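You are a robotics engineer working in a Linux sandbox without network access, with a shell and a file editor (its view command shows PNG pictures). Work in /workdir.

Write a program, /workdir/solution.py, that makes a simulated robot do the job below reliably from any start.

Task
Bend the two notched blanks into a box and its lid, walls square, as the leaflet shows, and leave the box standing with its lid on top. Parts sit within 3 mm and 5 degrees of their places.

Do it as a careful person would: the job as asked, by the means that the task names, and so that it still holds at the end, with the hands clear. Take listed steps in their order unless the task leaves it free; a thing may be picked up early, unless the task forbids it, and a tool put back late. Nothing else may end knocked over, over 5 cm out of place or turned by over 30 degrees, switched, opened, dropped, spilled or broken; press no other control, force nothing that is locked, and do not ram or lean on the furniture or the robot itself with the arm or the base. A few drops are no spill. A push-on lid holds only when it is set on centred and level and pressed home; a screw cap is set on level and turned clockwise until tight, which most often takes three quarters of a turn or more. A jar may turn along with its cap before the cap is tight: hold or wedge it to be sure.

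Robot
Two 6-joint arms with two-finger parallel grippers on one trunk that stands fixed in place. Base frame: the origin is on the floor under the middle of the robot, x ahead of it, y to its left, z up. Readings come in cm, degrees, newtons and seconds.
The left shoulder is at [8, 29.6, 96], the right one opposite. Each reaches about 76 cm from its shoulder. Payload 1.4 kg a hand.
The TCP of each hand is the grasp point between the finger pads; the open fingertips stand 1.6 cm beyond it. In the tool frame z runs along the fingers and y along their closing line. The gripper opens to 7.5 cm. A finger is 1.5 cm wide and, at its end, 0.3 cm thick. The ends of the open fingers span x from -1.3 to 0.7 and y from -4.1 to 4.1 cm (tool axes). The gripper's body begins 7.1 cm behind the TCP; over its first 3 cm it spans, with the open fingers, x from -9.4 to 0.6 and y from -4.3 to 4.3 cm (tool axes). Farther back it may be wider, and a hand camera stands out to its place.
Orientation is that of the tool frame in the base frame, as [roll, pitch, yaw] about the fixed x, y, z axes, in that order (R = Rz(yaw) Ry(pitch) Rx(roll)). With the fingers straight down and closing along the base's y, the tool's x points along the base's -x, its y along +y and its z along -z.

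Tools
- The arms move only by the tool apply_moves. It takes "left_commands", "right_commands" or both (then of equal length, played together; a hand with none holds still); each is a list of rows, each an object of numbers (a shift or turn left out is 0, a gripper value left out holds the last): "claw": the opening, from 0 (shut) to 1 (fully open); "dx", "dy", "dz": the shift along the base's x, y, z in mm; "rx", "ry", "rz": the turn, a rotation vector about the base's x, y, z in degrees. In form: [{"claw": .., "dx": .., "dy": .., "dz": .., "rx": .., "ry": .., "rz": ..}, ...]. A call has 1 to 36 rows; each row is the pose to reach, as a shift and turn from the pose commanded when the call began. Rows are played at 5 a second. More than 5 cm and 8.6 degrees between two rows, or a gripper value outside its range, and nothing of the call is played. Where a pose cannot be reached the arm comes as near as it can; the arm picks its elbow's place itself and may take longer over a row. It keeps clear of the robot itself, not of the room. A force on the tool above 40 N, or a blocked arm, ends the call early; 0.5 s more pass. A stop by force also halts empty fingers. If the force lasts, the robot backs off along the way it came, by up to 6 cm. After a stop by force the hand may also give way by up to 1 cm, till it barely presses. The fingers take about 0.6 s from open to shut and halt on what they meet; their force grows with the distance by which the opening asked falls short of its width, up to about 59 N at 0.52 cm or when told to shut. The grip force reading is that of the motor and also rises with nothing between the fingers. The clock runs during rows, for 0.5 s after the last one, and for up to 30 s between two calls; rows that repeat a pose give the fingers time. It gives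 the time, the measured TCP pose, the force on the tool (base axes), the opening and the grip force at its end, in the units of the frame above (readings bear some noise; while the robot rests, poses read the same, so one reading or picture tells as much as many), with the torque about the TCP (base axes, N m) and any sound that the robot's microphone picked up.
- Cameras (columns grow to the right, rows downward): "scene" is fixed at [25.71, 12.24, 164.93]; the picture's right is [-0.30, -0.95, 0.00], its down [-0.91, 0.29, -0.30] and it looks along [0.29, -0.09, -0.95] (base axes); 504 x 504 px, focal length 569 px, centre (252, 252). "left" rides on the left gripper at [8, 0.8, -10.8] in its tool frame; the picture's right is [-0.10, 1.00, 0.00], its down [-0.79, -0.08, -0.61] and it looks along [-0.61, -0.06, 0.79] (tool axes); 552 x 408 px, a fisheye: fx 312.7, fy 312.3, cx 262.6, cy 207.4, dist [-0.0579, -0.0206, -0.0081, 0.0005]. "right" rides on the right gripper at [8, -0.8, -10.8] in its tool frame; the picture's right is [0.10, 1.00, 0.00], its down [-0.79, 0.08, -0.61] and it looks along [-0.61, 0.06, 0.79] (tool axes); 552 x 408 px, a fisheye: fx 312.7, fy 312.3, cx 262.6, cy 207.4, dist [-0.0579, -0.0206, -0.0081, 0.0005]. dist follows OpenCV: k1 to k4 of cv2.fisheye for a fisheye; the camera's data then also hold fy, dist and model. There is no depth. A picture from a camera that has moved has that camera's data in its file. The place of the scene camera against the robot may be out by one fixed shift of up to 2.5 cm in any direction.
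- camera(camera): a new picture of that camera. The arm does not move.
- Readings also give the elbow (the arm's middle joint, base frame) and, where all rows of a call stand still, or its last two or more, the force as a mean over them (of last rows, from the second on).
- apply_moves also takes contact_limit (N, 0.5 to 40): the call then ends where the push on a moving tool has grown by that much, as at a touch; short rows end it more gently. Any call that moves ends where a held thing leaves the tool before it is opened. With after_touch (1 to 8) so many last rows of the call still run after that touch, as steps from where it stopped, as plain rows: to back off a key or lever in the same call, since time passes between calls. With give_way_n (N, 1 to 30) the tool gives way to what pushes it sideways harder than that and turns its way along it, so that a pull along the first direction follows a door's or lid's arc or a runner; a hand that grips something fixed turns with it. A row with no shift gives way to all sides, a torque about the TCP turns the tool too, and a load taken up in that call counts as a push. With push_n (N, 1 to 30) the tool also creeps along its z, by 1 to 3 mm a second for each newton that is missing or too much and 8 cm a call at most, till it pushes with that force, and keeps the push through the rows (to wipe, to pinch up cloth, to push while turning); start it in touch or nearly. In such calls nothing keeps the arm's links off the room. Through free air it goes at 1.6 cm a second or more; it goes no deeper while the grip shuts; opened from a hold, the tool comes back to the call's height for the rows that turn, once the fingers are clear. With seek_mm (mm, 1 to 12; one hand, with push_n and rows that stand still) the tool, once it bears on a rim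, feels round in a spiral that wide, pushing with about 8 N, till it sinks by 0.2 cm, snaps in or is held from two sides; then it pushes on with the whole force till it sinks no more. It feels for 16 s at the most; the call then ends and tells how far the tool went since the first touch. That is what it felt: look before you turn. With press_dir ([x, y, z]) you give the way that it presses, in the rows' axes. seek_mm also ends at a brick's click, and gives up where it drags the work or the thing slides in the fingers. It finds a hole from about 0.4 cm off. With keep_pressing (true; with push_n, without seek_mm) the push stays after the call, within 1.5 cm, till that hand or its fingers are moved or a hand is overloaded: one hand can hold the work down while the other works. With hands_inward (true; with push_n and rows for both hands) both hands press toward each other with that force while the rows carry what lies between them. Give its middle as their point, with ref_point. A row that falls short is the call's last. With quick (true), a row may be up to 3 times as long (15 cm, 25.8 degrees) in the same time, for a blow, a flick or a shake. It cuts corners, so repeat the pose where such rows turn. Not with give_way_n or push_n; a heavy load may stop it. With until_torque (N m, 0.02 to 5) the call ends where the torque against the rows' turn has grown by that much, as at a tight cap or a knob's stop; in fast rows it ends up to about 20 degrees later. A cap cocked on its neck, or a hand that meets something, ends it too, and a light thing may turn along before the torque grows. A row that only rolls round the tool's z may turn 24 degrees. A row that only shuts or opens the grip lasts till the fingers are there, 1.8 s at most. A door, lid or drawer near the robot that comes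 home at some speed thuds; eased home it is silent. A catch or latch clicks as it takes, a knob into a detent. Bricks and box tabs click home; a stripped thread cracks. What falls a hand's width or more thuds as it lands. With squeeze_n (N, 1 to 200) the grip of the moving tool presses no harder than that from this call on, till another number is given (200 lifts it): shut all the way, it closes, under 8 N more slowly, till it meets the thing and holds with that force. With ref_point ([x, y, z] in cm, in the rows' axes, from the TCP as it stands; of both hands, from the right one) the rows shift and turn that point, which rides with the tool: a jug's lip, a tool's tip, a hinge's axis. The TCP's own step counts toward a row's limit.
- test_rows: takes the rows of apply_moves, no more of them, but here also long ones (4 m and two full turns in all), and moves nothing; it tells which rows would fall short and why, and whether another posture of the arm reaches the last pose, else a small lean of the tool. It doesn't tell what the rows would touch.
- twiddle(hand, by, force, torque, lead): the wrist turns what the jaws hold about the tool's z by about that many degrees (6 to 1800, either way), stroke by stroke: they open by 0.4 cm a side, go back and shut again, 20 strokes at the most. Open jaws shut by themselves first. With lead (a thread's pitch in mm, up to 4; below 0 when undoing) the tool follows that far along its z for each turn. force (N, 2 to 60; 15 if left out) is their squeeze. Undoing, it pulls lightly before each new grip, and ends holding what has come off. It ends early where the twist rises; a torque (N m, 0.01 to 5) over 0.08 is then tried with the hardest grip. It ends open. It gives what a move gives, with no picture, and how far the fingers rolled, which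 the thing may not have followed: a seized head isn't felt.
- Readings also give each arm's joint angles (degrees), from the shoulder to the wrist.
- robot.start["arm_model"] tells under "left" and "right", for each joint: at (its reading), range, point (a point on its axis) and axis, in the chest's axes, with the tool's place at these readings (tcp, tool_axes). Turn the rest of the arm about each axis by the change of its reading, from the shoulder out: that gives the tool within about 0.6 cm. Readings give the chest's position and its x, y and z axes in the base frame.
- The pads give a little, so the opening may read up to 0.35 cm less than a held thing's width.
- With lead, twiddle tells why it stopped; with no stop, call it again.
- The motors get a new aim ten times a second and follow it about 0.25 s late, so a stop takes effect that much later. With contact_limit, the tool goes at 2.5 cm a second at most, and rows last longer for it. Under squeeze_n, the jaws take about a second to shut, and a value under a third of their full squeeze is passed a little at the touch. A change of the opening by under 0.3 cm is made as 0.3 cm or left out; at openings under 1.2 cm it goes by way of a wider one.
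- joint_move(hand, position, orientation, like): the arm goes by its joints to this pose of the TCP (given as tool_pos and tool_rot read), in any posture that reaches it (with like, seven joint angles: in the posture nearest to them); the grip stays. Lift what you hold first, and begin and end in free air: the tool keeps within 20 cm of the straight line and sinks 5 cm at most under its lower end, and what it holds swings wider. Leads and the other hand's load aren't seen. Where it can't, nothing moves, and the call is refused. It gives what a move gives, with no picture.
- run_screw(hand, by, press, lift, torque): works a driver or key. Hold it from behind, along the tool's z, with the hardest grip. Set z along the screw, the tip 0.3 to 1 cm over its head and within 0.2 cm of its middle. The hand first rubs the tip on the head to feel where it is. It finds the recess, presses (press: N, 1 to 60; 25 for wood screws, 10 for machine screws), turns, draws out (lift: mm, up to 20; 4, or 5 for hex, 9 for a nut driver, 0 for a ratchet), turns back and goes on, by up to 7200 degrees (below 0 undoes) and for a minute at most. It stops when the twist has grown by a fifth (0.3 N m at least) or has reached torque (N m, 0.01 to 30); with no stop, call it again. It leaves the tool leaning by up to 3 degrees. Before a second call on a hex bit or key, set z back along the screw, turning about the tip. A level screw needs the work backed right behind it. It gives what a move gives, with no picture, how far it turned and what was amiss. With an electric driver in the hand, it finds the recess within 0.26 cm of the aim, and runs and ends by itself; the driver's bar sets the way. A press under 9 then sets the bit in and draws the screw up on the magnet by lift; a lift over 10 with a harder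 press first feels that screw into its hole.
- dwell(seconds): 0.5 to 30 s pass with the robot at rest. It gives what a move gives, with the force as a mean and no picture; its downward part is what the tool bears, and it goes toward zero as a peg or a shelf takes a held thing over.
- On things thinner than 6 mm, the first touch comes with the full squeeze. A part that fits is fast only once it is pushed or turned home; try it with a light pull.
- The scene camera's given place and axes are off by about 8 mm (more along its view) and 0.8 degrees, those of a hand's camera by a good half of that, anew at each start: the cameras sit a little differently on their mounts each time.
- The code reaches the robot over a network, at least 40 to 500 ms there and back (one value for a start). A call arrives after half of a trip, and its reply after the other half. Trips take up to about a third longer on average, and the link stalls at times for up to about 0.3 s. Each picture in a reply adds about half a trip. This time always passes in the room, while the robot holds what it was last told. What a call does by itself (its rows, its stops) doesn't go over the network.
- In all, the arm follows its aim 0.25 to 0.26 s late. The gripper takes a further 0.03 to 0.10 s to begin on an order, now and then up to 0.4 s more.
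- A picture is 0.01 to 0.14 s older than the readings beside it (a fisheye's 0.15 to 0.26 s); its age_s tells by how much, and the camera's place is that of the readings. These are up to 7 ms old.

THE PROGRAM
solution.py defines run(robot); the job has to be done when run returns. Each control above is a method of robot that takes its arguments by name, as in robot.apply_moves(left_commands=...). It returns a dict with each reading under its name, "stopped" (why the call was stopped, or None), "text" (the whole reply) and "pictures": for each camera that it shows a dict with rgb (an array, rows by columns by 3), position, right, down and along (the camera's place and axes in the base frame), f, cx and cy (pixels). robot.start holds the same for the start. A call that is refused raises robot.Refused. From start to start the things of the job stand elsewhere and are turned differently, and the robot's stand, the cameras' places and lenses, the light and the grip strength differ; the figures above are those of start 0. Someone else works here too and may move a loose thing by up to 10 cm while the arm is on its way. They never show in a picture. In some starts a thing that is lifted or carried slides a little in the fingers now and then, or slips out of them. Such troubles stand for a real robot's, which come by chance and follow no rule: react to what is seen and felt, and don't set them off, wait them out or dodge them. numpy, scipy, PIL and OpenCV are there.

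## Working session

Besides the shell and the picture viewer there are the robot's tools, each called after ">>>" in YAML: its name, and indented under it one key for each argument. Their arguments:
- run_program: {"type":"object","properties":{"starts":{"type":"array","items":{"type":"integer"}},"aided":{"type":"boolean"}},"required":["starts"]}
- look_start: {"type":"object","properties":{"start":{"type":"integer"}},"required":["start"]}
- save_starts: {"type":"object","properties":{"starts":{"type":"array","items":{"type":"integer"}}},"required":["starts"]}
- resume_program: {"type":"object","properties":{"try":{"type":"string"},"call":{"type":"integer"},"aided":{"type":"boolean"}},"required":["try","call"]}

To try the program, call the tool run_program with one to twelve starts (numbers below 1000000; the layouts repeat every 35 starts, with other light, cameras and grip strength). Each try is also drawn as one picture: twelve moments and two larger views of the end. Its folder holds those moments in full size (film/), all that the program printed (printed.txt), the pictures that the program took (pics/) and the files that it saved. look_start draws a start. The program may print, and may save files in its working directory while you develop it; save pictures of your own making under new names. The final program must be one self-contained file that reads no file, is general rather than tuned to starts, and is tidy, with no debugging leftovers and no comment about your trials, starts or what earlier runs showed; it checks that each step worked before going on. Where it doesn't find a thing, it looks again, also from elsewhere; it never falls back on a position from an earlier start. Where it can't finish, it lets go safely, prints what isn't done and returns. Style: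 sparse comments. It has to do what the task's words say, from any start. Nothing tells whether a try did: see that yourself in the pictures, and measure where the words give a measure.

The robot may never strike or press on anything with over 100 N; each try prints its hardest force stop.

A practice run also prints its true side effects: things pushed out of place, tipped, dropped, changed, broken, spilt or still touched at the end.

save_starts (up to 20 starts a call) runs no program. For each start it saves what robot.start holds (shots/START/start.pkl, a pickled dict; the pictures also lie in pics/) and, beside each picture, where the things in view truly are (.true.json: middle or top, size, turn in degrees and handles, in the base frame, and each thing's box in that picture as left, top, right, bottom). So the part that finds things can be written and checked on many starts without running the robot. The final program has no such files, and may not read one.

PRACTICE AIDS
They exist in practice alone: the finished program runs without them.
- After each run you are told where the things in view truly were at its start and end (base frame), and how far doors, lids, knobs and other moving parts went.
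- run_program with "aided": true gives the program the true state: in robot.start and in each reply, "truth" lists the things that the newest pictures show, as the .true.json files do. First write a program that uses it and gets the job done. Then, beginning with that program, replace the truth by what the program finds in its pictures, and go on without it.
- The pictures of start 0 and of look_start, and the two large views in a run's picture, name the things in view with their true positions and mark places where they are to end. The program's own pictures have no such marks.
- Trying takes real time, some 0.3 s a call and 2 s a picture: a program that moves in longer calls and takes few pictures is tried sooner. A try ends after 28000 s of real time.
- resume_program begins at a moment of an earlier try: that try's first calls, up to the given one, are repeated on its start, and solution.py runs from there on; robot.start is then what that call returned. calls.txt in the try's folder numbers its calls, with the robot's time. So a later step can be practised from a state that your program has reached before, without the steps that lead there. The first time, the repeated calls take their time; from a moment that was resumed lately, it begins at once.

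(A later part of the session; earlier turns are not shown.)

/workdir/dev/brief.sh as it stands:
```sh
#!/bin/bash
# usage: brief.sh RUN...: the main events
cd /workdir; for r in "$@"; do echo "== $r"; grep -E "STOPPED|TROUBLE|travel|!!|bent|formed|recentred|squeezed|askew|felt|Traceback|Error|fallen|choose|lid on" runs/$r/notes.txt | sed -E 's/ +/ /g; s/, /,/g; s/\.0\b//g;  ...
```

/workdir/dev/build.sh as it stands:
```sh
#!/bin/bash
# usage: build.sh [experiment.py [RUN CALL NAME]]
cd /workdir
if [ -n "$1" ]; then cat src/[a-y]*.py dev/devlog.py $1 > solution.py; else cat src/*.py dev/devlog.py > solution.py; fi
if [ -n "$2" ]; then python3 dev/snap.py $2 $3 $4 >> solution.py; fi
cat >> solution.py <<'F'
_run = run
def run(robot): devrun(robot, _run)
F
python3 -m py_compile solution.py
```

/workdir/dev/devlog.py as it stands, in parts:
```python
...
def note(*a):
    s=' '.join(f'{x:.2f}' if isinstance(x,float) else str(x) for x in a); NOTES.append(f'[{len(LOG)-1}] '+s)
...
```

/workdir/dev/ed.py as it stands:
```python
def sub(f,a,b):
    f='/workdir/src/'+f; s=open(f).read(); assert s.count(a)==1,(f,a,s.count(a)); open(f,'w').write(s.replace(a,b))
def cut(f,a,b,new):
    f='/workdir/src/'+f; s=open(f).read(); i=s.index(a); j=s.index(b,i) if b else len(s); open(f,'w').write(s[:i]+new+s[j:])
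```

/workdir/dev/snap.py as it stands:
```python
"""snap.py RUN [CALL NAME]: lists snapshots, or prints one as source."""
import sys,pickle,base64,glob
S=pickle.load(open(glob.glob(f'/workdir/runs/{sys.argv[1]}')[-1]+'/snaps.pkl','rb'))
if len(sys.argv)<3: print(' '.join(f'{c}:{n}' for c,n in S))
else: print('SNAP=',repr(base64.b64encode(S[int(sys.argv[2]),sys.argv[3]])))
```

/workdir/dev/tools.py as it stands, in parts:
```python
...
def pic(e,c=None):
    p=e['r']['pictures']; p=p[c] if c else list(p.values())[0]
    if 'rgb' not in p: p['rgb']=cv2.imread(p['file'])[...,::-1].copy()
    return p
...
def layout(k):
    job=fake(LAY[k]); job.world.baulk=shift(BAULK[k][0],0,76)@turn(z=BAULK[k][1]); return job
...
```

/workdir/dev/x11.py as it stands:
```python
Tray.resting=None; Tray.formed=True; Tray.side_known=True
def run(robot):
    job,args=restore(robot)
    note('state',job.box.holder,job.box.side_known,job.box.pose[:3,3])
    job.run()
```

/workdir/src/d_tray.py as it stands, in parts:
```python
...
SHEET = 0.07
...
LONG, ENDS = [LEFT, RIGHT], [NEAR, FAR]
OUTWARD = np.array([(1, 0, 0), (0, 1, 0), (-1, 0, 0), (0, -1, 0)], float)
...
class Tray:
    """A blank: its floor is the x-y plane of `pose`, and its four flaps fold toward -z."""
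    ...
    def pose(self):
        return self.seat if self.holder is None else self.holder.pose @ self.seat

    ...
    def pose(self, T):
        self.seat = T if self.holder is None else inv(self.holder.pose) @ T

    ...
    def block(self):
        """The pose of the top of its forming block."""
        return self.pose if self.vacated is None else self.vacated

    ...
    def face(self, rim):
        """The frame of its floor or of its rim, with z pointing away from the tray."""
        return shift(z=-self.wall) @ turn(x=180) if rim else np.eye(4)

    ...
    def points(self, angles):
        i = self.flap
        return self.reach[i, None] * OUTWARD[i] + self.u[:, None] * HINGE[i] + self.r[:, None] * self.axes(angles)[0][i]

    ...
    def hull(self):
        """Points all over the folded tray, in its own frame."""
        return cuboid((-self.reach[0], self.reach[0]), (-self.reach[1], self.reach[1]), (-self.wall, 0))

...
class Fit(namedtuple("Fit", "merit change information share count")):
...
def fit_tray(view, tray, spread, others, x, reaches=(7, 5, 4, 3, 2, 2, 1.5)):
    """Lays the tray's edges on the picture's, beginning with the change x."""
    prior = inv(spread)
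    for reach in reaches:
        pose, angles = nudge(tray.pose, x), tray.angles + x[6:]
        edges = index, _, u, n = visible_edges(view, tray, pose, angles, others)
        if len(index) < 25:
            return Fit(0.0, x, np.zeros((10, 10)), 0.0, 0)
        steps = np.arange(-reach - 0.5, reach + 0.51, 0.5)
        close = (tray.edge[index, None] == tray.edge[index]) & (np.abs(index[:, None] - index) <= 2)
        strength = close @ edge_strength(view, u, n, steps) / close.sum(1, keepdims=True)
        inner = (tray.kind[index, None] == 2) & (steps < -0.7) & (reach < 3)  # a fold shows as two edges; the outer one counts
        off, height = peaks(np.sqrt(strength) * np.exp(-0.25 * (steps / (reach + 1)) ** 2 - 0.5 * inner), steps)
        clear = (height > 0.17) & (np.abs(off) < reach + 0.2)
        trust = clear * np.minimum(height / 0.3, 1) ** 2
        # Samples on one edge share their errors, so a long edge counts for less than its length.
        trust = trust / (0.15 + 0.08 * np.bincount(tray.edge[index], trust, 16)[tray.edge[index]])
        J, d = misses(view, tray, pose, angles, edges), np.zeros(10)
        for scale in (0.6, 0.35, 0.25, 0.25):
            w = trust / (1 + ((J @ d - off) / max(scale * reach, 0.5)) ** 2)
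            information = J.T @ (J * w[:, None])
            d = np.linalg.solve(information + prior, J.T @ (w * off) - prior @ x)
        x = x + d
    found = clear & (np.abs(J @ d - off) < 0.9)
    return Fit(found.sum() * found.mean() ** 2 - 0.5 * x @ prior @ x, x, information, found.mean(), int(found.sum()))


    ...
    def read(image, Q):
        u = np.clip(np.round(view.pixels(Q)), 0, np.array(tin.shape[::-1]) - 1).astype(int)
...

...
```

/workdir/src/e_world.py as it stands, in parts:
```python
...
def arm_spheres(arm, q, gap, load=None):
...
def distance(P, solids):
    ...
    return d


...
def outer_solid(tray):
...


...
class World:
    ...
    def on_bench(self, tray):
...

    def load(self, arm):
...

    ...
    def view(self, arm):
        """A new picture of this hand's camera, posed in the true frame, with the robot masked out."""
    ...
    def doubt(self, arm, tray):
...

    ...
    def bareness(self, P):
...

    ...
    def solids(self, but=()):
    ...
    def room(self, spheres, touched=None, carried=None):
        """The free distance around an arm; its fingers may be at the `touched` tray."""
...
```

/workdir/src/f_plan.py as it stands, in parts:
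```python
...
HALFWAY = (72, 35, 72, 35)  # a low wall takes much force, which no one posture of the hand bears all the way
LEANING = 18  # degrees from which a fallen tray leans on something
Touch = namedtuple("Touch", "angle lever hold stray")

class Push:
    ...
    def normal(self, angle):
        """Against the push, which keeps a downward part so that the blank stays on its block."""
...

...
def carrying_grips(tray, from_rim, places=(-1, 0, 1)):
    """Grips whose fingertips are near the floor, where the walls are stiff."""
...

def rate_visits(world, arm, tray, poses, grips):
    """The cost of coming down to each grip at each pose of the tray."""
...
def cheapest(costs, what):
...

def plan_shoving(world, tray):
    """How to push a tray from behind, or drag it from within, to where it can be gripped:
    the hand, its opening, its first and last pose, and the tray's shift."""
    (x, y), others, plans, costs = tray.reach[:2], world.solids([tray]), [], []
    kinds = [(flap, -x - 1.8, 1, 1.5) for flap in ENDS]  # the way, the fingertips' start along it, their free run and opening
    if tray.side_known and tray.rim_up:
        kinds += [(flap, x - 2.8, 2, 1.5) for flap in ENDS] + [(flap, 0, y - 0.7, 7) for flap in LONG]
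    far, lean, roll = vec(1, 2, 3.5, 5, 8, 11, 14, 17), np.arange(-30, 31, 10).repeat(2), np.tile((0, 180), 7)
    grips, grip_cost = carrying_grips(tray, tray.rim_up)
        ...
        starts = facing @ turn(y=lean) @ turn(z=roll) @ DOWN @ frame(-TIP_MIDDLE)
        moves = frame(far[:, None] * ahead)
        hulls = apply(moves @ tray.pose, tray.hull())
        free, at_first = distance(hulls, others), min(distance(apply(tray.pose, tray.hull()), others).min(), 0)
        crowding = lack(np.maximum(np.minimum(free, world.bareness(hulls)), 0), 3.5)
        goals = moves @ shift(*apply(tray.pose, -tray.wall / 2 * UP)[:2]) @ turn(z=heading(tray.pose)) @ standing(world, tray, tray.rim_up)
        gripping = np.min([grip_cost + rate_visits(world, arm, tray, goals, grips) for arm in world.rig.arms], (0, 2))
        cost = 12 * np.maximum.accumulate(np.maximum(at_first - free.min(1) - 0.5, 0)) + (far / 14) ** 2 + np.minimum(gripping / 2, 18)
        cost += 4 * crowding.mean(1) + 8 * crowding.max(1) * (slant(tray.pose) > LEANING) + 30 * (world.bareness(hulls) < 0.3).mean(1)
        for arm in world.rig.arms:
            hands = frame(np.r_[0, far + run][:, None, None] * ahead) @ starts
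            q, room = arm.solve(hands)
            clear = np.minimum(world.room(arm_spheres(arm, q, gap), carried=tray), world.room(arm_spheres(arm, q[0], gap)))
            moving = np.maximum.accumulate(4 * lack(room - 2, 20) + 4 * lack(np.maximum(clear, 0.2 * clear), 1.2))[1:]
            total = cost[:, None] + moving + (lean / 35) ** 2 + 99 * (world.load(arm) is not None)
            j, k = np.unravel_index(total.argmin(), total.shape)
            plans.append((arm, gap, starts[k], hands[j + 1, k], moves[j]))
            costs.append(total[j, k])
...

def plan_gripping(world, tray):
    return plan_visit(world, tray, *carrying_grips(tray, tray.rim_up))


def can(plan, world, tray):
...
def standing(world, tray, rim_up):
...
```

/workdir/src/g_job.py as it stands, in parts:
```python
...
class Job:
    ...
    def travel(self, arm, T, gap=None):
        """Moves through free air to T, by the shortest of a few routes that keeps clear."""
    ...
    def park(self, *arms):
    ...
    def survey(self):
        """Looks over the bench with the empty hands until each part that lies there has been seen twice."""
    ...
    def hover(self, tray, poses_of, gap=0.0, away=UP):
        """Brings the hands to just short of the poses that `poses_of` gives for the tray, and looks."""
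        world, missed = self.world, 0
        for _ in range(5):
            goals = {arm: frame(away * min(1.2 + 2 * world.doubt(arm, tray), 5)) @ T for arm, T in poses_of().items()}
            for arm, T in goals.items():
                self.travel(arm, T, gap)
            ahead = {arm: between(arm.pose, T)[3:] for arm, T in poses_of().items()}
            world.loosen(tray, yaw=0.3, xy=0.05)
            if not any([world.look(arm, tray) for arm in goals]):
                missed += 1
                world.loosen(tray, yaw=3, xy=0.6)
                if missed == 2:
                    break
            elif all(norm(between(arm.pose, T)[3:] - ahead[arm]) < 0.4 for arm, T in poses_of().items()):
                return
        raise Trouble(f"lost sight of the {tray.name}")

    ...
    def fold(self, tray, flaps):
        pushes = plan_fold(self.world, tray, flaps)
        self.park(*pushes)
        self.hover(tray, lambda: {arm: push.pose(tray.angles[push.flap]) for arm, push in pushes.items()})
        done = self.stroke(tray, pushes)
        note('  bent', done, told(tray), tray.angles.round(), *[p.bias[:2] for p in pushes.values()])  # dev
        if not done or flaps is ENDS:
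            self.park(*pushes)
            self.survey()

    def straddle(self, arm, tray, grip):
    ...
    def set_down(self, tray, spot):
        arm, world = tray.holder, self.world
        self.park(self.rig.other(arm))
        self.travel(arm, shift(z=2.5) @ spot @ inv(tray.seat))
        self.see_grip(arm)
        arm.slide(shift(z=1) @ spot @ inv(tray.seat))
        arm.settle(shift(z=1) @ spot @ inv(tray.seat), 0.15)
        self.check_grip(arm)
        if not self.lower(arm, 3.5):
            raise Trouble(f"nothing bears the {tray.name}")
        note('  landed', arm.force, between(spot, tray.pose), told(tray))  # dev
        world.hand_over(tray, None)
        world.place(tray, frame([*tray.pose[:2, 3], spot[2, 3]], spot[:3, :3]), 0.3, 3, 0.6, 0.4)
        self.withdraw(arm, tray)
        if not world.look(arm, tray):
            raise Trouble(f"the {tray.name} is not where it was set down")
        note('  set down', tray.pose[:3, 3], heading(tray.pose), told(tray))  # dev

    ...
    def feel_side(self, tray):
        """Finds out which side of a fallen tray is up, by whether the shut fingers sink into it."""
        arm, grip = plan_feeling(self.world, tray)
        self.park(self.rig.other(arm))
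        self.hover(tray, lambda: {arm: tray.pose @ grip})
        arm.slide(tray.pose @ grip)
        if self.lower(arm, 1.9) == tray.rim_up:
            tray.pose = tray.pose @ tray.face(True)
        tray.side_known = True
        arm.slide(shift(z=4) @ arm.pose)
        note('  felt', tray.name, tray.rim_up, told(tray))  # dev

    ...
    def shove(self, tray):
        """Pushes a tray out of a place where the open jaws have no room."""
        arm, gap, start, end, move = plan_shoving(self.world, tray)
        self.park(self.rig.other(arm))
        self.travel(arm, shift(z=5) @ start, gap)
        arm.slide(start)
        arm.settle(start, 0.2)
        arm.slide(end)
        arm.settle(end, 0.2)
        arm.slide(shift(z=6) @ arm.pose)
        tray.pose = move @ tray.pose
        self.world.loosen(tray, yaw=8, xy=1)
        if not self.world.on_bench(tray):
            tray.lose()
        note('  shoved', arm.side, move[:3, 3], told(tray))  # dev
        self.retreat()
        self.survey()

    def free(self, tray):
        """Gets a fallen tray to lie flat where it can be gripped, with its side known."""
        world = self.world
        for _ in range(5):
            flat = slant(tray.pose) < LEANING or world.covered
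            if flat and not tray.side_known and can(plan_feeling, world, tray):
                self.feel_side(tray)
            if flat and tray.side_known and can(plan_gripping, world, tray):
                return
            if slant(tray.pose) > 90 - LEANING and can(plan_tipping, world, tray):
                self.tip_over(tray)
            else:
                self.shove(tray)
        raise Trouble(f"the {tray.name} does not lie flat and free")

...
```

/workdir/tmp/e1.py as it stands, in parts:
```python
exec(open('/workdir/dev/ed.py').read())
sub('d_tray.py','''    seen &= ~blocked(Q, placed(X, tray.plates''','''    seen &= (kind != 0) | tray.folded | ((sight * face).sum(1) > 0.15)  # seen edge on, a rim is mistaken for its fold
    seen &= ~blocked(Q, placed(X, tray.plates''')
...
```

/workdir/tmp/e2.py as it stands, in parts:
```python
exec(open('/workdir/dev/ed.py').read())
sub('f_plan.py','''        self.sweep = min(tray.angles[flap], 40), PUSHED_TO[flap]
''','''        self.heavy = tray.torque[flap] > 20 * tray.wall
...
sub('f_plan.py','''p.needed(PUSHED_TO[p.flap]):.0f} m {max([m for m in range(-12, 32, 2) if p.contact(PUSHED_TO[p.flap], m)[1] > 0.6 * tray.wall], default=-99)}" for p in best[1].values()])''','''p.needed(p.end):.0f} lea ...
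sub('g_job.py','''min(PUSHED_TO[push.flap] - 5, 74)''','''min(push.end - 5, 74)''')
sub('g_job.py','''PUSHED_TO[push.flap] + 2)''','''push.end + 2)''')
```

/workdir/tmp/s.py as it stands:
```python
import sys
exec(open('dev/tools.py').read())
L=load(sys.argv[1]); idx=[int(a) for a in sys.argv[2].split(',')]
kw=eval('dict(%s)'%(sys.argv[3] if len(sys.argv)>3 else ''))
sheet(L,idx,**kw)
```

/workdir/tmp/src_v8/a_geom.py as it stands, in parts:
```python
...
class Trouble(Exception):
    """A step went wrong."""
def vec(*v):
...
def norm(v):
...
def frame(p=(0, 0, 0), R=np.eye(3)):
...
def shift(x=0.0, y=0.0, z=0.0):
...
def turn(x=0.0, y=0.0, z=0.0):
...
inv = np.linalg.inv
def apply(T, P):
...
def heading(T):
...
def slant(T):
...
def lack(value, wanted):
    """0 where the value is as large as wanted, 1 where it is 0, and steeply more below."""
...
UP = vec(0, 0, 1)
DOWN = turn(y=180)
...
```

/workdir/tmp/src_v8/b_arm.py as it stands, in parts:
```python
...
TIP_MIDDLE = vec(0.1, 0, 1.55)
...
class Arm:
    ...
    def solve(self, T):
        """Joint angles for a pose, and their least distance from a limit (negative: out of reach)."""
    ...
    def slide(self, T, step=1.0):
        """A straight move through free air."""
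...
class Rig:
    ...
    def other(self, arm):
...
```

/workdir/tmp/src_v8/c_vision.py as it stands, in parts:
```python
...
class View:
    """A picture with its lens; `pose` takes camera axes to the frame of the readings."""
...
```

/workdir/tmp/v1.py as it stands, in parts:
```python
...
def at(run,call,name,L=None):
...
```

```bash
cd /workdir; python3 tmp/s.py 070_start4 "151,152" "k=1,cols=2" 2>&1 | tail -3; grep -n "see . box" runs/070_start4/notes.txt | sed -n 20,26p | cut -c1-100; awk -F'[][]' '$2==47' runs/070_start4/notes.txt | cut -c1-120 | head -20; awk -F'[][]' '$2>=28 && $2<=28' runs/070_start4/notes.txt | cut -c1-150 | head
```

```text
  File "<string>", line 40, in sheet
  File "<string>", line 17, in pic
IndexError: list index out of range
94:[106]   see l box 100 168 chi 1 [0.3, 0.1, 0.2, 0.0, 0.2, -0.2] [90, 90, 89, 89]
95:[106]   see r box 96 120 chi 1 [-0.1, -0.3, 0.1, 0.0, -0.1, -0.0] [90, 90, 89, 89]
108:[120]   see l box 100 154 chi 1 [2.8, 1.7, 1.2, 0.0, -0.2, -0.2] [90, 90, 89, 89]
109:[120]   see r box 99 125 chi 4 [-0.2, -0.5, 0.0, -0.2, 0.2, 0.2] [90, 90, 89, 89]
112:[124]   see l box 99 126 chi 2 [0.4, 0.3, 0.2, 0.0, 0.2, -0.2] [90, 90, 89, 89]
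113:[124]   see r box 98 121 chi 2 [-0.3, -0.3, -0.1, 0.2, -0.2, -0.0] [90, 90, 89, 89]
126:[139]   see l box 100 161 chi 0 [2.1, 1.5, -0.5, -0.1, -0.1, 0.0] [90, 90, 89, 89]
[47]   see l box 93 138 chi 3 [1.0, 0.6, -0.6, 0.2, -0.0, -0.1] [90, 90, 89, 90]
[47]   see r box 94 117 chi 4 [-0.5, -0.4, -0.1, 0.2, -0.3, -0.1] [90, 90, 89, 89]
[47]   see r lid 94 253 chi 2 [0.1, 0.2, -0.2, -0.1, -0.0, 0.1] [90, 87, 90, 89]
[47]   see l lid 90 199 chi 1 [0.0, -0.0, 0.2, -0.0, 0.0, 0.0] [90, 87, 90, 89]
[47] box [57.26  8.11 81.55] 53.60 [90. 90. 89. 89.]
[47] lid [49.03  0.94 78.78] 7.62 [90. 87. 90. 89.]
[47]   lid on? -6.37 0.31 [- 88.9 92.1 90.8] [48.4 1.1 79.0] 9.0 180 [48.4 1.1 77.5]
[47]     shove? 2 -8.80 left 3.50 10 10.06 2.78 202.16
[47]     shove? 2 -8.80 right 3.50 30 10.06 2.78 284.85
[47]     shove? 0 -8.80 left 1.00 -10 12.27 7.25 182.88
[47]     shove? 0 -8.80 right 1.00 -30 12.27 7.25 13.19
[47]   cheapest push the box free 13.19
[28]     lift 5.70 [-0.09 -0.39 -0.08  0.3  -0.13  5.64] [ 0.1   0.07 -1.65] 51.3 15.9 86.2] 13.0 178 [51.1 16.0 78.2]
[28] TROUBLE (made) drop box [52.39 15.56 85.99] 0.13
```

View /workdir/runs/070_start4/film/11_1352s.png

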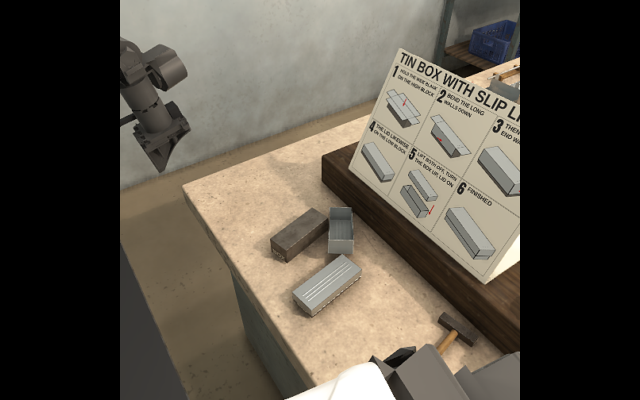

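```bash
cd /workdir; python3 - <<'E'
exec(open('/workdir/dev/ed.py').read())
sub('g_job.py','''            flat = slant(tray.pose) < LEANING or world.covered
''','''            flat = slant(tray.pose) < 50
''')
sub('g_job.py','''            if slant(tray.pose) > 90 - LEANING and can(''','''            if not flat and can(''')
sub('f_plan.py','''LEANING = 18  # degrees from which a fallen tray leans on something
''','')
sub('f_plan.py','''        cost += 4 * crowding.mean(1) + 8 * crowding.max(1) * (slant(tray.pose) > LEANING) + 30 * (world.bareness(hulls) < 0.3).mean(1)
''','''        cost += 4 * crowding.mean(1) + 30 * (world.bareness(hulls) < 0.3).mean(1)
        cost += (6 * crowding.max(1) + 8 * (far < 5)) * (not world.on_bench(tray))
''')
E
grep -n LEANING src/*.py; dev/build.sh dev/x11.py 070_start4 47 assemble; sed -i 's/^Tray.resting=None; Tray.formed=True; Tray.side_known=True$/Tray.resting=None; Tray.formed=True; Tray.side_known=True; Tray.lost=False; CAP=220/' dev/x11.py;  dev/build.sh dev/x11.py 070_start4 47 assemble; head -3 runs/070_start4/calls.txt | cut -c1-100
```

```text
1 2.9 s apply_moves
2 3.2 s camera
3 3.6 s camera
```

>>> resume_program:
  try: "070_start4"
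  call: 471
  aided: true

```text
start 4: the program ran to its end; ended at 1235 s after 156 calls; force stops 0; side effects: none; picture: runs/071_start4/film.png
truly, at the start (base frame, cm): 
truly, at the end (base frame, cm): wide box blank middle [57.2, 8.7, 78.0], turned 52.0 degrees; narrow lid blank middle [48.4, 1.1, 79.0], turned 9.0 degrees; square steel offcut middle [46.6, -49.7, 76.2], turned 174.0 degrees; square steel offcut middle [46.3, -52.2, 76.1], turned 104.0 degrees; square steel offcut middle [49.8, -51.1, 76.2], turned 148.0 degrees; square steel offcut middle [46.5, -55.4, 76.3], turned 118.0 degrees; square steel offcut middle [52.9, -49.0, 76.3], turned 160.0 degrees; square steel offcut middle [51.5, -53.5, 76.0], turned 111.0 degrees; box forming block middle [51.1, 16.0, 78.2], turned 13.0 degrees; square steel offcut middle [45.5, -59.6, 76.1], turned 143.0 degrees; square steel offcut middle [54.7, -50.8, 76.2], turned 137.0 degrees; square steel offcut middle [49.8, -59.1, 76.3], turned 154.0 degrees; square steel offcut middle [52.8, -56.7, 76.3], turned 178.0 degrees; square steel offcut middle [54.7, -57.1, 76.1], turned 129.0 degrees; square steel offcut middle [45.8, -65.8, 76.0], turned 142.0 degrees; small tapping hammer middle [53.6, -22.6, 76.9], turned -170.0 degrees
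truly, parts that move: first long lid flap turns from 0 (shut) to 90 (open) degrees: 90.8 at the start, 90.8 to 90.8 on the way, 90.8 at the end; second long lid flap turns from 0 (shut) to 90 (open) degrees: 88.9 at the start, 88.9 to 88.9 on the way, 88.9 at the end; second end lid flap turns from 0 (shut) to 90 (open) degrees: 92.1 at the start, 92.1 to 92.1 on the way, 92.1 at the end; first long box flap turns from 0 (shut) to 90 (open) degrees: 92.8 at the start, 92.5 to 92.8 on the way, 92.5 at the end; second end box flap turns from 0 (shut) to 90 (open) degrees: 90.4 at the start, 90.3 to 90.4 on the way, 90.4 at the end; second long box flap turns from 0 (shut) to 90 (open) degrees: 88.9 at the start, 88.9 to 88.9 on the way, 88.9 at the end; first end box flap turns from 0 (shut) to 90 (open) degrees: 90.9 at the start, 90.9 to 90.9 on the way, 90.9 at the end
Looking again: no clear way to push the box free.
Looking again: no clear way to push the box free.
Looking again: no clear way to push the box free.
Looking again: no clear way to push the box free.
Looking again: no clear way to push the box free.
Looking again: no clear way to push the box free.
Looking again: no clear way to push the box free.
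Looking again: no clear way to push the box free.
Looking again: no clear way to push the box free.
Looking again: no clear way to push the box free.
Not done: the lid is not seen to be on the standing box
```

```bash
cd /workdir; r=$(ls runs | tail -1); W=170 dev/brief.sh $r | grep -v "fallen" | head -20; grep -E "shoved" runs/$r/notes.txt | cut -c1-120| head -8
```

```text
== 071_start4
[8] lid on? -6.3 0.3 [- 88.9 92.1 90.8] [48.4 1.1 79] 9 180 [48.4 1.1 77.5]
[22] choose [263. 204.]
[41] choose [256. 227. 234. 260.]
[45] TROUBLE no clear way to push the box free [90.9 88.9 90.4 92.5] [56.8 8.2 78.1] 52 17 [51.1 16 78.2] | [- 88.9 92.1 90.8] [48.4 1.1 79] 9 180 [48.4 1.1 77.5]
[55] lid on? -6.0 0.3 [- 88.9 92.1 90.8] [48.4 1.1 79] 9 180 [48.4 1.1 77.5]
[55] TROUBLE no clear way to push the box free [90.9 - - 92.5] [56.8 8.2 78.1] 52 17 [51.1 16 78.2] | [- 88.9 92.1 90.8] [48.4 1.1 79] 9 180 [48.4 1.1 77.5]
[65] lid on? -6.0 0.3 [- 88.9 92.1 90.8] [48.4 1.1 79] 9 180 [48.4 1.1 77.5]
[65] TROUBLE no clear way to push the box free [90.9 - - 92.5] [56.8 8.2 78.1] 52 17 [51.1 16 78.2] | [- 88.9 92.1 90.8] [48.4 1.1 79] 9 180 [48.4 1.1 77.5]
[75] lid on? -6.0 0.3 [- 88.9 92.1 90.8] [48.4 1.1 79] 9 180 [48.4 1.1 77.5]
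[75] TROUBLE no clear way to push the box free [90.9 - - 92.5] [56.8 8.2 78.1] 52 17 [51.1 16 78.2] | [- 88.9 92.1 90.8] [48.4 1.1 79] 9 180 [48.4 1.1 77.5]
[85] lid on? -6.0 0.3 [- 88.9 92.1 90.8] [48.4 1.1 79] 9 180 [48.4 1.1 77.5]
[100] choose [261. 226.]
[104] TROUBLE no clear way to push the box free [90.9 88.9 90.4 92.5] [57.2 8.7 78] 52 16 [51.1 16 78.2] | [- 88.9 92.1 90.8] [48.4 1.1 79] 9 180 [48.4 1.1 77.5]
[114] lid on? -5.9 0.3 [- 88.9 92.1 90.8] [48.4 1.1 79] 9 180 [48.4 1.1 77.5]
[114] TROUBLE no clear way to push the box free [90.9 88.9 90.4 92.5] [57.2 8.7 78] 52 16 [51.1 16 78.2] | [- 88.9 92.1 90.8] [48.4 1.1 79] 9 180 [48.4 1.1 77.5]
[124] lid on? -5.9 0.3 [- 88.9 92.1 90.8] [48.4 1.1 79] 9 180 [48.4 1.1 77.5]
[124] TROUBLE no clear way to push the box free [90.9 88.9 90.4 92.5] [57.2 8.7 78] 52 16 [51.1 16 78.2] | [- 88.9 92.1 90.8] [48.4 1.1 79] 9 180 [48.4 1.1 77.5]
[134] lid on? -5.9 0.3 [- 88.9 92.1 90.8] [48.4 1.1 79] 9 180 [48.4 1.1 77.5]
[134] TROUBLE no clear way to push the box free [90.9 - - 92.5] [57.2 8.7 78] 52 16 [51.1 16 78.2] | [- 88.9 92.1 90.8] [48.4 1.1 79] 9 180 [48.4 1.1 77.5]
[13]   shoved right [ 0.62  0.79 -0.  ] [- - - 92.5] [56.4 7.8 78.2] 52.0 18 [51.1 16.0 78.2]
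[32]   shoved right [ 0.64  0.77 -0.  ] [90.9 88.9 90.4 92.5] [56.8 8.2 78.1] 52.0 17 [51.1 16.0 78.2]
[91]   shoved right [ 0.64  0.77 -0.  ] [90.9 88.9 90.4 92.5] [57.2 8.7 78.0] 52.0 16 [51.1 16.0 78.2]
```

```bash
cd /workdir; cat > tmp/f3.py <<'E'
exec(open('/workdir/tmp/v1.py').read().split("if __name__")[0])
Tray.lost=False
job,args,R=at('070_start4',47,'orient'); w=job.world; b=job.box
print(b.pose[:3,3],b.rim_up,slant(b.pose),can(plan_feeling,w,b),can(plan_gripping,w,b),w.baulk[:3,3],b.block[:3,3])
for rim in (True,False):
  if rim!=b.rim_up: b.pose=b.pose@b.face(True)
  for places in ((-1,0,1),(-4,-3,-2),(2,3,4)):
    grips,cost=carrying_grips(b,b.rim_up,places)
    for arm in w.rig.arms:
        T=b.pose@grips; q,room=arm.solve(T); sp=arm_spheres(arm,q,7.5); c=cost+rate_visits(w,arm,b,b.pose,grips)[0]; k=c.argmin()
        d=np.array([distance(sp[0][k],[s])-sp[1] for s in w.solids([b])]); i,j=np.unravel_index(d.argmin(),d.shape)
        print(rim,places,arm.side,round(c[k],1),round(cost[k],1),'room',round(room[k]),'free',d.min().round(2),'solid',i,'sphere',j,T[k][:3,2].round(2))
E
python3 tmp/f3.py
```

```text
[57.26  8.11 81.55] False 19.289126686401353 False False [67.    0.   76.18] [52.08 15.69 80.35]
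True (-1, 0, 1) left 180.4 1.4 room -23 free 1.18 solid 3 sphere 0 [ 0.18  0.32 -0.93]
True (-1, 0, 1) right 221.6 1.4 room -28 free -0.41 solid 4 sphere 0 [ 0.18  0.32 -0.93]
True (-4, -3, -2) left 184.2 1.6 room -23 free 0.5 solid 6 sphere 5 [ 0.18  0.32 -0.93]
True (-4, -3, -2) right 195.3 2.3 room -24 free 0.81 solid 5 sphere 0 [ 0.18  0.32 -0.93]
True (2, 3, 4) left 179.5 1.9 room -23 free -0.0 solid 3 sphere 0 [ 0.18  0.32 -0.93]
True (2, 3, 4) right 251.2 1.6 room -32 free -1.38 solid 4 sphere 0 [ 0.18  0.32 -0.93]
False (-1, 0, 1) left 183.9 1.4 room -23 free 0.86 solid 3 sphere 0 [ 0.18  0.32 -0.93]
False (-1, 0, 1) right 229.7 1.4 room -29 free 0.41 solid 5 sphere 0 [ 0.18  0.32 -0.93]
False (-4, -3, -2) left 187.8 1.6 room -23 free 1.33 solid 5 sphere 5 [ 0.18  0.32 -0.93]
False (-4, -3, -2) right 203.3 2.3 room -25 free 1.74 solid 5 sphere 0 [ 0.18  0.32 -0.93]
False (2, 3, 4) left 183.0 1.9 room -23 free -0.32 solid 3 sphere 0 [ 0.18  0.32 -0.93]
False (2, 3, 4) right 259.4 1.6 room -33 free -0.73 solid 4 sphere 0 [ 0.18  0.32 -0.93]
```

```bash
cd /workdir; python3 - <<'E'
exec(open('/workdir/dev/ed.py').read())
cut('f_plan.py','def plan_shoving','def plan_gripping','''def pokes(point):
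    """Poses of the shut hand with its fingertips at this point, and what each costs by itself."""
    way, lean, roll = (v.ravel() for v in np.meshgrid((-50, -25, 0, 25, 50), (-20, 0, 15, 30, 45), (0, 90, 180, 270)))
    return frame(point) @ turn(z=way) @ turn(y=-lean) @ turn(z=roll) @ DOWN @ frame(-TIP_MIDDLE), (lean / 35) ** 2


def rate_pokes(world, arm, tray, T):
    """The cost of each way (a column of poses) that comes down beside or into the tray and then pushes it, up to each pose."""
    q, room = arm.solve(T)
    clear = world.room(arm_spheres(arm, q, 0), carried=tray)
    clear[:2] = world.room(arm_spheres(arm, q[:2], 0))
    return np.maximum.accumulate(4 * lack(room - 2, 20) + 4 * lack(np.maximum(clear, 0.2 * clear), 1.2)) + 99 * (world.load(arm) is not None)


def plan_shoving(world, tray):
    """How to push a tray from behind, or drag it from within, to where it can be gripped:
    the hand, its first and last pose, and the tray's shift."""
    (x, y), others, plans, costs = tray.reach[:2], world.solids([tray]), [], []
    kinds = [(flap, -x - 1.8, 1.2) for flap in ENDS]  # the way, and the fingertips' start and free run along it
    if tray.side_known and tray.rim_up:
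        kinds += [(flap, x - 3, 2.3) for flap in ENDS] + [(flap, 0, y - 0.7) for flap in LONG]
    far, (grips, grip_cost) = vec(1, 2, 3.5, 5, 8, 11, 14, 17), carrying_grips(tray, tray.rim_up)
    for flap, begin, run in kinds:
        ahead = tray.pose[:3, :3] @ OUTWARD[flap]
        ahead = np.r_[ahead[:2], max(ahead[2], 0)]
        moves = frame(far[:, None] * ahead)
        hulls = apply(moves @ tray.pose, tray.hull())
        free, at_first = distance(hulls, others), min(distance(apply(tray.pose, tray.hull()), others).min(), 0)
        crowding = lack(np.maximum(np.minimum(free, world.bareness(hulls)), 0), 3.5)
        goals = moves @ shift(*apply(tray.pose, -tray.wall / 2 * UP)[:2]) @ turn(z=heading(tray.pose)) @ standing(world, tray, tray.rim_up)
        gripping = np.min([grip_cost + rate_visits(world, arm, tray, goals, grips) for arm in world.rig.arms], (0, 2))
        cost = 12 * np.maximum.accumulate(np.maximum(at_first - free.min(1) - 0.5, 0)) + (far / 14) ** 2 + np.minimum(gripping / 2, 14)
        cost += 4 * crowding.mean(1) + 30 * ((world.bareness(hulls) < 0.3) & (free > 2)).mean(1)
        cost += (4 * crowding.max(1) + 30 * (far < 5)) * (not world.on_bench(tray))
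        starts, own_cost = pokes(apply(tray.pose, begin * OUTWARD[flap] - tray.wall / 2 * UP))
        hands = frame(np.r_[[4 * UP, 0 * UP], np.outer(far + run, ahead)])[:, None] @ starts
        for arm in world.rig.arms:
            total = cost[:, None] + own_cost + rate_pokes(world, arm, tray, hands)[2:]
            j, k = np.unravel_index(total.argmin(), total.shape)
            plans.append((arm, starts[k], hands[j + 2, k], moves[j]))
            costs.append(total[j, k])
            note('    shove?', flap, float(begin), arm.side, float(far[j]), float(cost[j]), float(gripping[j]), float(total[j, k]))  # dev
    return plans[cheapest(costs, f"push the {tray.name} free")[0]]


def plan_feeling(world, tray):
    """The hand, and its pose in the tray's frame, just over the middle of the upper face."""
    starts, cost = (np.concatenate(v) for v in zip(*[pokes(apply(tray.pose @ tray.face(tray.rim_up), (x, 0, 0)) + 0.6 * UP) for x in (-3, 0, 3)]))
    i, k = cheapest([cost + rate_pokes(world, arm, tray, shift(z=vec(5, 1, -2))[:, None] @ starts)[-1] for arm in world.rig.arms], f"feel the {tray.name}")
    return world.rig.arms[i], inv(tray.pose) @ starts[k]


''')
sub('g_job.py','''        arm, gap, start, end, move = plan_shoving(self.world, tray)
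        self.park(self.rig.other(arm))
        self.travel(arm, shift(z=5) @ start, gap)
''','''        arm, start, end, move = plan_shoving(self.world, tray)
        self.park(self.rig.other(arm))
        self.travel(arm, shift(z=4) @ start, 0)
''')
sub('g_job.py','''        arm.slide(shift(z=6) @ arm.pose)
        tray.pose = move''','''        arm.slide(shift(z=4) @ arm.pose)
        tray.pose = move''')
E
cat > tmp/f3.py <<'E'
exec(open('/workdir/tmp/v1.py').read().split("if __name__")[0])
Tray.lost=False
job,args,R=at('070_start4',47,'orient'); w=job.world; b=job.box
print(can(plan_feeling,w,b),can(plan_gripping,w,b)); b.pose=b.pose@b.face(True); b.side_known=True
print(can(plan_shoving,w,b)); print('\n'.join(NOTES))
# statistics over random rests on the bench
rng=np.random.default_rng(0); from collections import Counter
C=Counter()
for lay in range(0,20):
    job=layout(lay); w=job.world; b=job.box
    for t in w.trays: t.angles[:]=90
    P=np.stack(np.meshgrid(np.arange(10,70,.5),np.arange(-40,50,.5),indexing='ij'),-1); edge=w.baulk[0,3]-33
    bare=(P[...,0]>edge)&(P[...,0]<w.baulk[0,3])&(P[...,1]>job.lid.pose[1,3]-20)
    w.bare=cv2.distanceTransform(np.pad(bare[1:-1,1:-1].astype('u1'),1),cv2.DIST_L2,5)/2
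    b.vacated=b.pose; n=0
    while n<6:
        kind=rng.choice(['up','down','side'])
        T=shift(*(b.vacated[:2,3]+rng.normal(0,7,2)))@turn(z=heading(b.vacated)+rng.normal(0,35))
        b.pose=T@(standing(w,b,kind=='up') if kind!='side' else shift(0,0,w.bench+2.7)@turn(x=90)@shift(z=1.8))
        H=apply(b.pose,b.hull())
        if distance(H,w.solids([b])+[outer_solid(job.lid)]).min()<0 or w.bareness(H).min()<.3: continue
        n+=1; b.side_known=False; story=[kind]
        for step in range(4):
            flat=slant(b.pose)<50
            if flat and not b.side_known and can(plan_feeling,w,b): b.side_known=True
            if flat and b.side_known and can(plan_gripping,w,b): story.append('grip'); break
            if not flat and can(plan_tipping,w,b): story.append('tip'); break
            try: b.pose=plan_shoving(w,b)[3]@b.pose; story.append('shove')
            except Trouble: story.append(f'STUCK'); break
        C[' '.join(story)]+=1
for k in sorted(C): print(k,C[k])
E
python3 tmp/f3.py
```

```text
True False
True
[0]   cheapest feel the box 0.73
[0]     shove? 2 -8.80 left 17.00 1.92 0.21 5.58
[0]     shove? 2 -8.80 right 17.00 1.92 0.21 30.03
[0]     shove? 0 -8.80 left 5.00 20.59 156.77 21.10
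[0]     shove? 0 -8.80 right 5.00 20.59 156.77 21.33
[0]     shove? 2 4.00 left 14.00 2.57 0.32 3.56
[0]     shove? 2 4.00 right 17.00 1.92 0.21 6.60
[0]     shove? 0 4.00 left 5.00 20.59 156.77 22.54
[0]     shove? 0 4.00 right 2.00 48.17 87.60 81.94
[0]     shove? 1 0.00 left 5.00 24.09 96.76 27.63
[0]     shove? 1 0.00 right 5.00 24.09 96.76 27.63
[0]     shove? 3 0.00 left 11.00 27.95 13.96 31.60
[0]     shove? 3 0.00 right 11.00 27.95 13.96 32.71
[0]   cheapest push the box free 3.56
down grip 35
down shove grip 5
side STUCK 1
side shove STUCK 1
side shove shove STUCK 1
side shove shove shove shove 4
side shove shove tip 4
side shove tip 10
side tip 24
up grip 28
up shove grip 7
```

```bash
cd /workdir; sed -i 's/CAP=220/CAP=200/' dev/x11.py; dev/build.sh dev/x11.py 070_start4 47 assemble
```

```text
(no output)
```

>>> resume_program:
  try: "070_start4"
  call: 471
  aided: true

```text
start 4: the program ran to its end; ended at 1293 s after 200 calls; force stops 0; side effects: none; picture: runs/072_start4/film.png
truly, at the start (base frame, cm): 
truly, at the end (base frame, cm): wide box blank middle [47.8, -11.5, 76.0], turned 1.0 degrees; narrow lid blank middle [48.4, 1.1, 79.0], turned 9.0 degrees; second end box flap middle [40.8, -11.6, 77.8], turned to 90.4 degrees (shut 0.0, open 90.0); second long box flap middle [47.8, -14.2, 77.8], turned to 89.6 degrees (shut 0.0, open 90.0); first long box flap middle [47.7, -8.9, 77.8], turned to 93.6 degrees (shut 0.0, open 90.0); second end lid flap middle [41.3, 0.0, 78.0], turned to 92.1 degrees (shut 0.0, open 90.0); box forming block middle [51.1, 16.0, 78.2], turned 13.0 degrees; first long lid flap middle [48.8, -1.8, 77.9], turned to 90.8 degrees (shut 0.0, open 90.0); lid forming block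 middle [48.4, 1.1, 77.5], turned 9.0 degrees; first end box flap middle [54.7, -11.4, 77.8], turned to 90.9 degrees (shut 0.0, open 90.0); second long lid flap middle [47.9, 4.0, 77.9], turned to 88.9 degrees (shut 0.0, open 90.0); small tapping hammer middle [53.6, -22.6, 76.9], turned -170.0 degrees; square steel offcut middle [46.6, -49.7, 76.2], turned 174.0 degrees; lid middle [70.1, -38.5, 91.2], turned 93.0 degrees; square steel offcut middle [52.9, -49.0, 76.3], turned 160.0 degrees; tin box leaflet middle [77.3, 1.0, 99.0], turned -91.0 degrees
truly, parts that move: first long lid flap turns from 0 (shut) to 90 (open) degrees: 90.8 at the start, 90.8 to 90.8 on the way, 90.8 at the end; second end lid flap turns from 0 (shut) to 90 (open) degrees: 92.1 at the start, 92.1 to 92.1 on the way, 92.1 at the end; first long box flap turns from 0 (shut) to 90 (open) degrees: 92.5 at the start, 92.5 to 93.6 on the way, 93.6 at the end; second end box flap turns from 0 (shut) to 90 (open) degrees: 90.4 at the start, 90.4 to 90.4 on the way, 90.4 at the end; second long lid flap turns from 0 (shut) to 90 (open) degrees: 88.9 at the start, 88.9 to 88.9 on the way, 88.9 at the end; first end box flap turns from 0 (shut) to 90 (open) degrees: 90.9 at the start, 90.9 to 90.9 on the way, 90.9 at the end; second long box flap turns from 0 (shut) to 90 (open) degrees: 88.9 at the start, 88.9 to 89.6 on the way, 89.6 at the end; first end lid flap turns from 0 (shut) to 90 (open) degrees: 90 at the start, 90 to 90 on the way, 90 at the end
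Looking again: lost sight of the box.
Looking again: lost sight of the box.
Looking again: lost sight of the box.
Looking again: lost sight of the box.
Looking again: lost sight of the box.
Looking again: lost sight of the box.
Looking again: lost sight of the box.
Looking again: the box is not where it was set down.
 len(LOG)>globals().get('CAP',1400): raise RuntimeError('cap')
                                           ^^^^^^^^^^^^^^^^^^^^^^^^^
RuntimeError: cap
```

```bash
cd /workdir; r=$(ls runs | tail -1); W=170 dev/brief.sh $r | grep -v "fallen" | head -20; grep -E "shoved" runs/$r/notes.txt | cut -c1-120| head -8
```

```text
== 072_start4
[8] lid on? -6.3 0.3 [- 88.9 92.1 90.8] [48.4 1.1 79] 9 180 [48.4 1.1 77.5]
[21] felt box True [90.9 88.9 90.4 92.5] [55.9 7.2 78.4] 51 20 [51.1 16 78.2]
[36] choose [257. 251. 271. 249. 244. 242.]
[53] felt box True [90.9 88.9 90.4 92.5] [50.1 3.5 79.1] 75 0 [51.1 16 78.2]
[58] TROUBLE lost sight of the box [90.9 88.9 90.4 92.5] [50.1 3.5 79.1] 75 0 [51.1 16 78.2] | [90 88.9 92.1 90.8] [48.4 1.1 79] 9 180 [48.4 1.1 77.5]
[68] lid on? -3.6 0.3 [- 88.9 92.1 90.8] [48.4 1.1 79] 9 180 [48.4 1.1 77.5]
[73] TROUBLE lost sight of the box [90.9 88.9 90.4 92.5] [50.1 3.5 79.1] 75 0 [51.1 16 78.2] | [90 88.9 92.1 90.8] [48.4 1.1 79] 9 180 [48.4 1.1 77.5]
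[83] lid on? -3.6 0.3 [- 88.9 92.1 90.8] [48.4 1.1 79] 9 180 [48.4 1.1 77.5]
[88] TROUBLE lost sight of the box [90.9 88.9 90.4 92.5] [50.1 3.5 79.1] 75 0 [51.1 16 78.2] | [90 88.9 92.1 90.8] [48.4 1.1 79] 9 180 [48.4 1.1 77.5]
[98] lid on? -3.6 0.3 [- 88.9 92.1 90.8] [48.4 1.1 79] 9 180 [48.4 1.1 77.5]
[103] TROUBLE lost sight of the box [90.9 88.9 90.4 92.5] [50.1 3.5 79.1] 75 0 [51.1 16 78.2] | [90 88.9 92.1 90.8] [48.4 1.1 79] 9 180 [48.4 1.1 77.5]
[113] lid on? -3.6 0.3 [- 88.9 92.1 90.8] [48.4 1.1 79] 9 180 [48.4 1.1 77.5]
[118] TROUBLE lost sight of the box [90.9 88.9 90.4 92.5] [50.1 3.5 79.1] 75 0 [51.1 16 78.2] | [90 88.9 92.1 90.8] [48.4 1.1 79] 9 180 [48.4 1.1 77.5]
[128] lid on? -3.6 0.3 [- 88.9 92.1 90.8] [48.4 1.1 79] 9 180 [48.4 1.1 77.5]
[133] TROUBLE lost sight of the box [90.9 88.9 90.4 92.5] [50.1 3.5 79.1] 75 0 [51.1 16 78.2] | [90 88.9 92.1 90.8] [48.4 1.1 79] 9 180 [48.4 1.1 77.5]
[143] lid on? -3.6 0.4 [- 88.9 92.1 90.8] [48.4 1.1 79] 9 180 [48.4 1.1 77.5]
[148] TROUBLE lost sight of the box [90.9 88.9 90.4 92.5] [50.1 3.5 79.1] 75 0 [51.1 16 78.2] | [90 88.9 92.1 90.8] [48.4 1.1 79] 9 180 [48.4 1.1 77.5]
[158] lid on? -3.6 0.4 [- 88.9 92.1 90.8] [48.4 1.1 79] 9 180 [48.4 1.1 77.5]
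[180] choose [ 0. 0. 0. 0. 83. 55. 0. 37. 0. 0. 0.]
[27]   shoved left [ -8.35 -10.25   4.6 ] [90.9 88.9 90.4 92.5] [50.1 3.5 79.1] 75.0 0 [51.1 16.0 78.2]
```

```bash
cd /workdir; awk -F'[][]' '($2>=53 && $2<=58)||($2>=168 && $2<=200)' runs/072_start4/notes.txt | grep -vE "lift|see . lid" | sed -E 's/ +/ /g; s/, /,/g' | cut -c1-125 | head -30; python3 tmp/s.py 072_start4 "55,57,180,$(awk -F'[][]' '/see . box/ && $2>185 {print $2; exit}' runs/072_start4/notes.txt)" "k=1,cols=2" 2>&1 | tail -3
```

```text
[53] felt box True [90.9 88.9 90.4 92.5] [50.1 3.5 79.1] 75.0 0 [51.1 16.0 78.2]
[53] cheapest reach the box 4.98
[53] cheapest set the box down 6.57
[56] see r box 54 115 chi 6 [-0.5,-0.6,-0.3,0.0,-0.3,0.1] [90,90,89,89]
[58] see r box 60 117 chi 3 [-0.3,-0.6,-0.5,0.1,-0.3,0.1] [90,90,89,89]
[58] TROUBLE lost sight of the box [90.9 88.9 90.4 92.5] [50.1 3.5 79.1] 75.0 0 [51.1 16.0 78.2] | [90.0 88.9 92.1 90.8] [48.
[169] grasp 540 14.80 [-1.11 -0.88 1.12] [90.9 89.0 90.4 92.6] [50.2 3.5 79.1] 75.0 0 [51.1 16.0 78.2]
[180] choose [ 0. 0. 0. 0. 83. 55. 0. 37. 0. 0. 0.]
[180] see r box 82 128 chi 9 [-12.5,1.8,1.4,-0.1,-0.5,-0.0] [91,91,90,91]
[180] picked 1.50 1.20 [ 1.06 0.53 -1.18] [90.9 89.3 90.4 93.1] [50.2 3.6 84.6] 75.0 0 [51.1 16.0 78.2]
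[180] cheapest set the box down 1.64
[182] see r box 77 120 chi 0 [-0.3,-0.4,-0.4,0.0,-0.0,0.1] [91,91,90,91]
[191] landed [-2.68 -1.32 5.93] [ 0.04 -0.34 0.08 0.21 0.07 -0.24] [90.9 89.6 90.4 93.5] [47.7 -11.5 76.1] 1.0 0 [51.1 16.0 7
[194] see r box 55 97 chi 1 [-0.2,0.1,-1.5,0.0,0.0,-0.3] [91,90,90,91]
[194] TROUBLE the box is not where it was set down [90.9 89.6 90.4 93.6] [47.8 -11.5 76.0] 1.0 0 [51.1 16.0 78.2] | [- 88.9 9
[200] see l box 81 262 chi 3 [0.3,0.7,0.8,0.1,0.0,-0.6] [91,90,90,90]
[200] see r box 92 175 chi 6 [0.4,0.0,-0.8,-0.1,0.3,-0.2] [91,90,90,92]
  File "<string>", line 40, in sheet
  File "<string>", line 17, in pic
IndexError: list index out of range
```

```bash
cd /workdir; python3 tmp/s.py 072_start4 "56,194" "k=2,cols=2,scale=0.7" 2>&1 | tail -3
```

```text
(no output)
```

View /workdir/tmp/m.png

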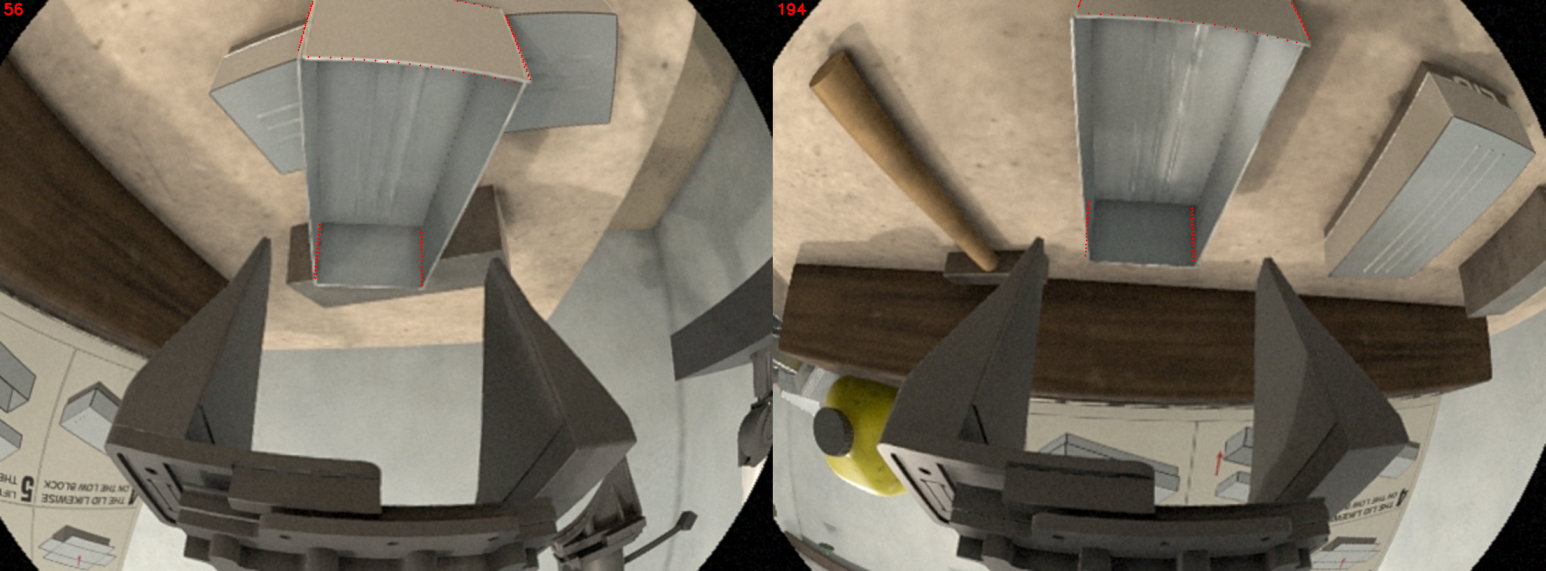

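```bash
cd /workdir; python3 - <<'E'
exec(open('/workdir/dev/ed.py').read())
sub('d_tray.py','''    found = clear & (np.abs(J @ d - off) < 0.9)
''','''    thickness = SHEET * view.data["f"] / norm(apply(pose, tray.points(angles)[index]) - view.pose[:3, 3])
    found = clear & (np.abs(J @ d - off) < np.maximum(0.9, 0.85 * thickness * tray.folded))
''')
E
cat > tmp/f4.py <<'E'
exec(open('/workdir/tmp/v1.py').read().split("if __name__")[0])
for run,calls in (('072_start4',(56,58,180,182,194)),('068_start4',(112,196,199)),('067_start12',(26,30,34))):
  L=load(run)
  for i in calls:
    for K in L[i].get('keep',[]):
        if K['name']!='box': continue
        e=next(e for e in L[i::-1] if K['side'] in e['r'].get('pictures',{}))
        v=View(pic(e)); v.pose=K['cam']; v.clear_to=cv2.imdecode(K['hidden'],0); t=Tray('box',14,5.36,3.6,4.4); t.pose=K['T']; t.angles=K['angles']
        f=fit_tray(v,t,K['S'],K['others'],K['x'],(2,2,1.5)); print(run,i,round(K['share'],2),K['count'],'->',round(f.share,2),f.count)
E
python3 tmp/f4.py
```

```text
072_start4 56 0.55 115 -> 0.63 133
072_start4 58 0.6 117 -> 0.64 125
072_start4 180 0.83 128 -> 0.95 147
072_start4 182 0.77 120 -> 0.9 139
072_start4 194 0.56 97 -> 0.68 118
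068_start4 112 0.73 147 -> 0.73 150
068_start4 196 0.71 111 -> 0.73 114
068_start4 199 0.56 64 -> 0.69 79
067_start12 26 0.71 117 -> 0.68 113
067_start12 26 0.46 145 -> 0.47 148
067_start12 30 0.59 97 -> 0.57 93
067_start12 30 0.44 128 -> 0.44 127
067_start12 34 0.64 117 -> 0.64 117
067_start12 34 0.43 118 -> 0.42 117
```

```bash
cd /workdir; python3 - <<'E'
exec(open('/workdir/dev/ed.py').read())
sub('g_job.py','''frame(away * min(1.2 + 2 * world.doubt(arm, tray), 5)) @ T''','''frame(away * min(1.2 + 2 * world.doubt(arm, tray) + 2 * missed, 5)) @ T''')
sub('g_job.py','''            raise Trouble(f"the {tray.name} is not where it was set down")
''','''            self.survey()
''')
E
sed -i "s/globals().get('CAP',1400)/globals().get('CAP',1100)/" dev/devlog.py; dev/build.sh; cp -r src tmp/src_v9
```

```text
(no output)
```

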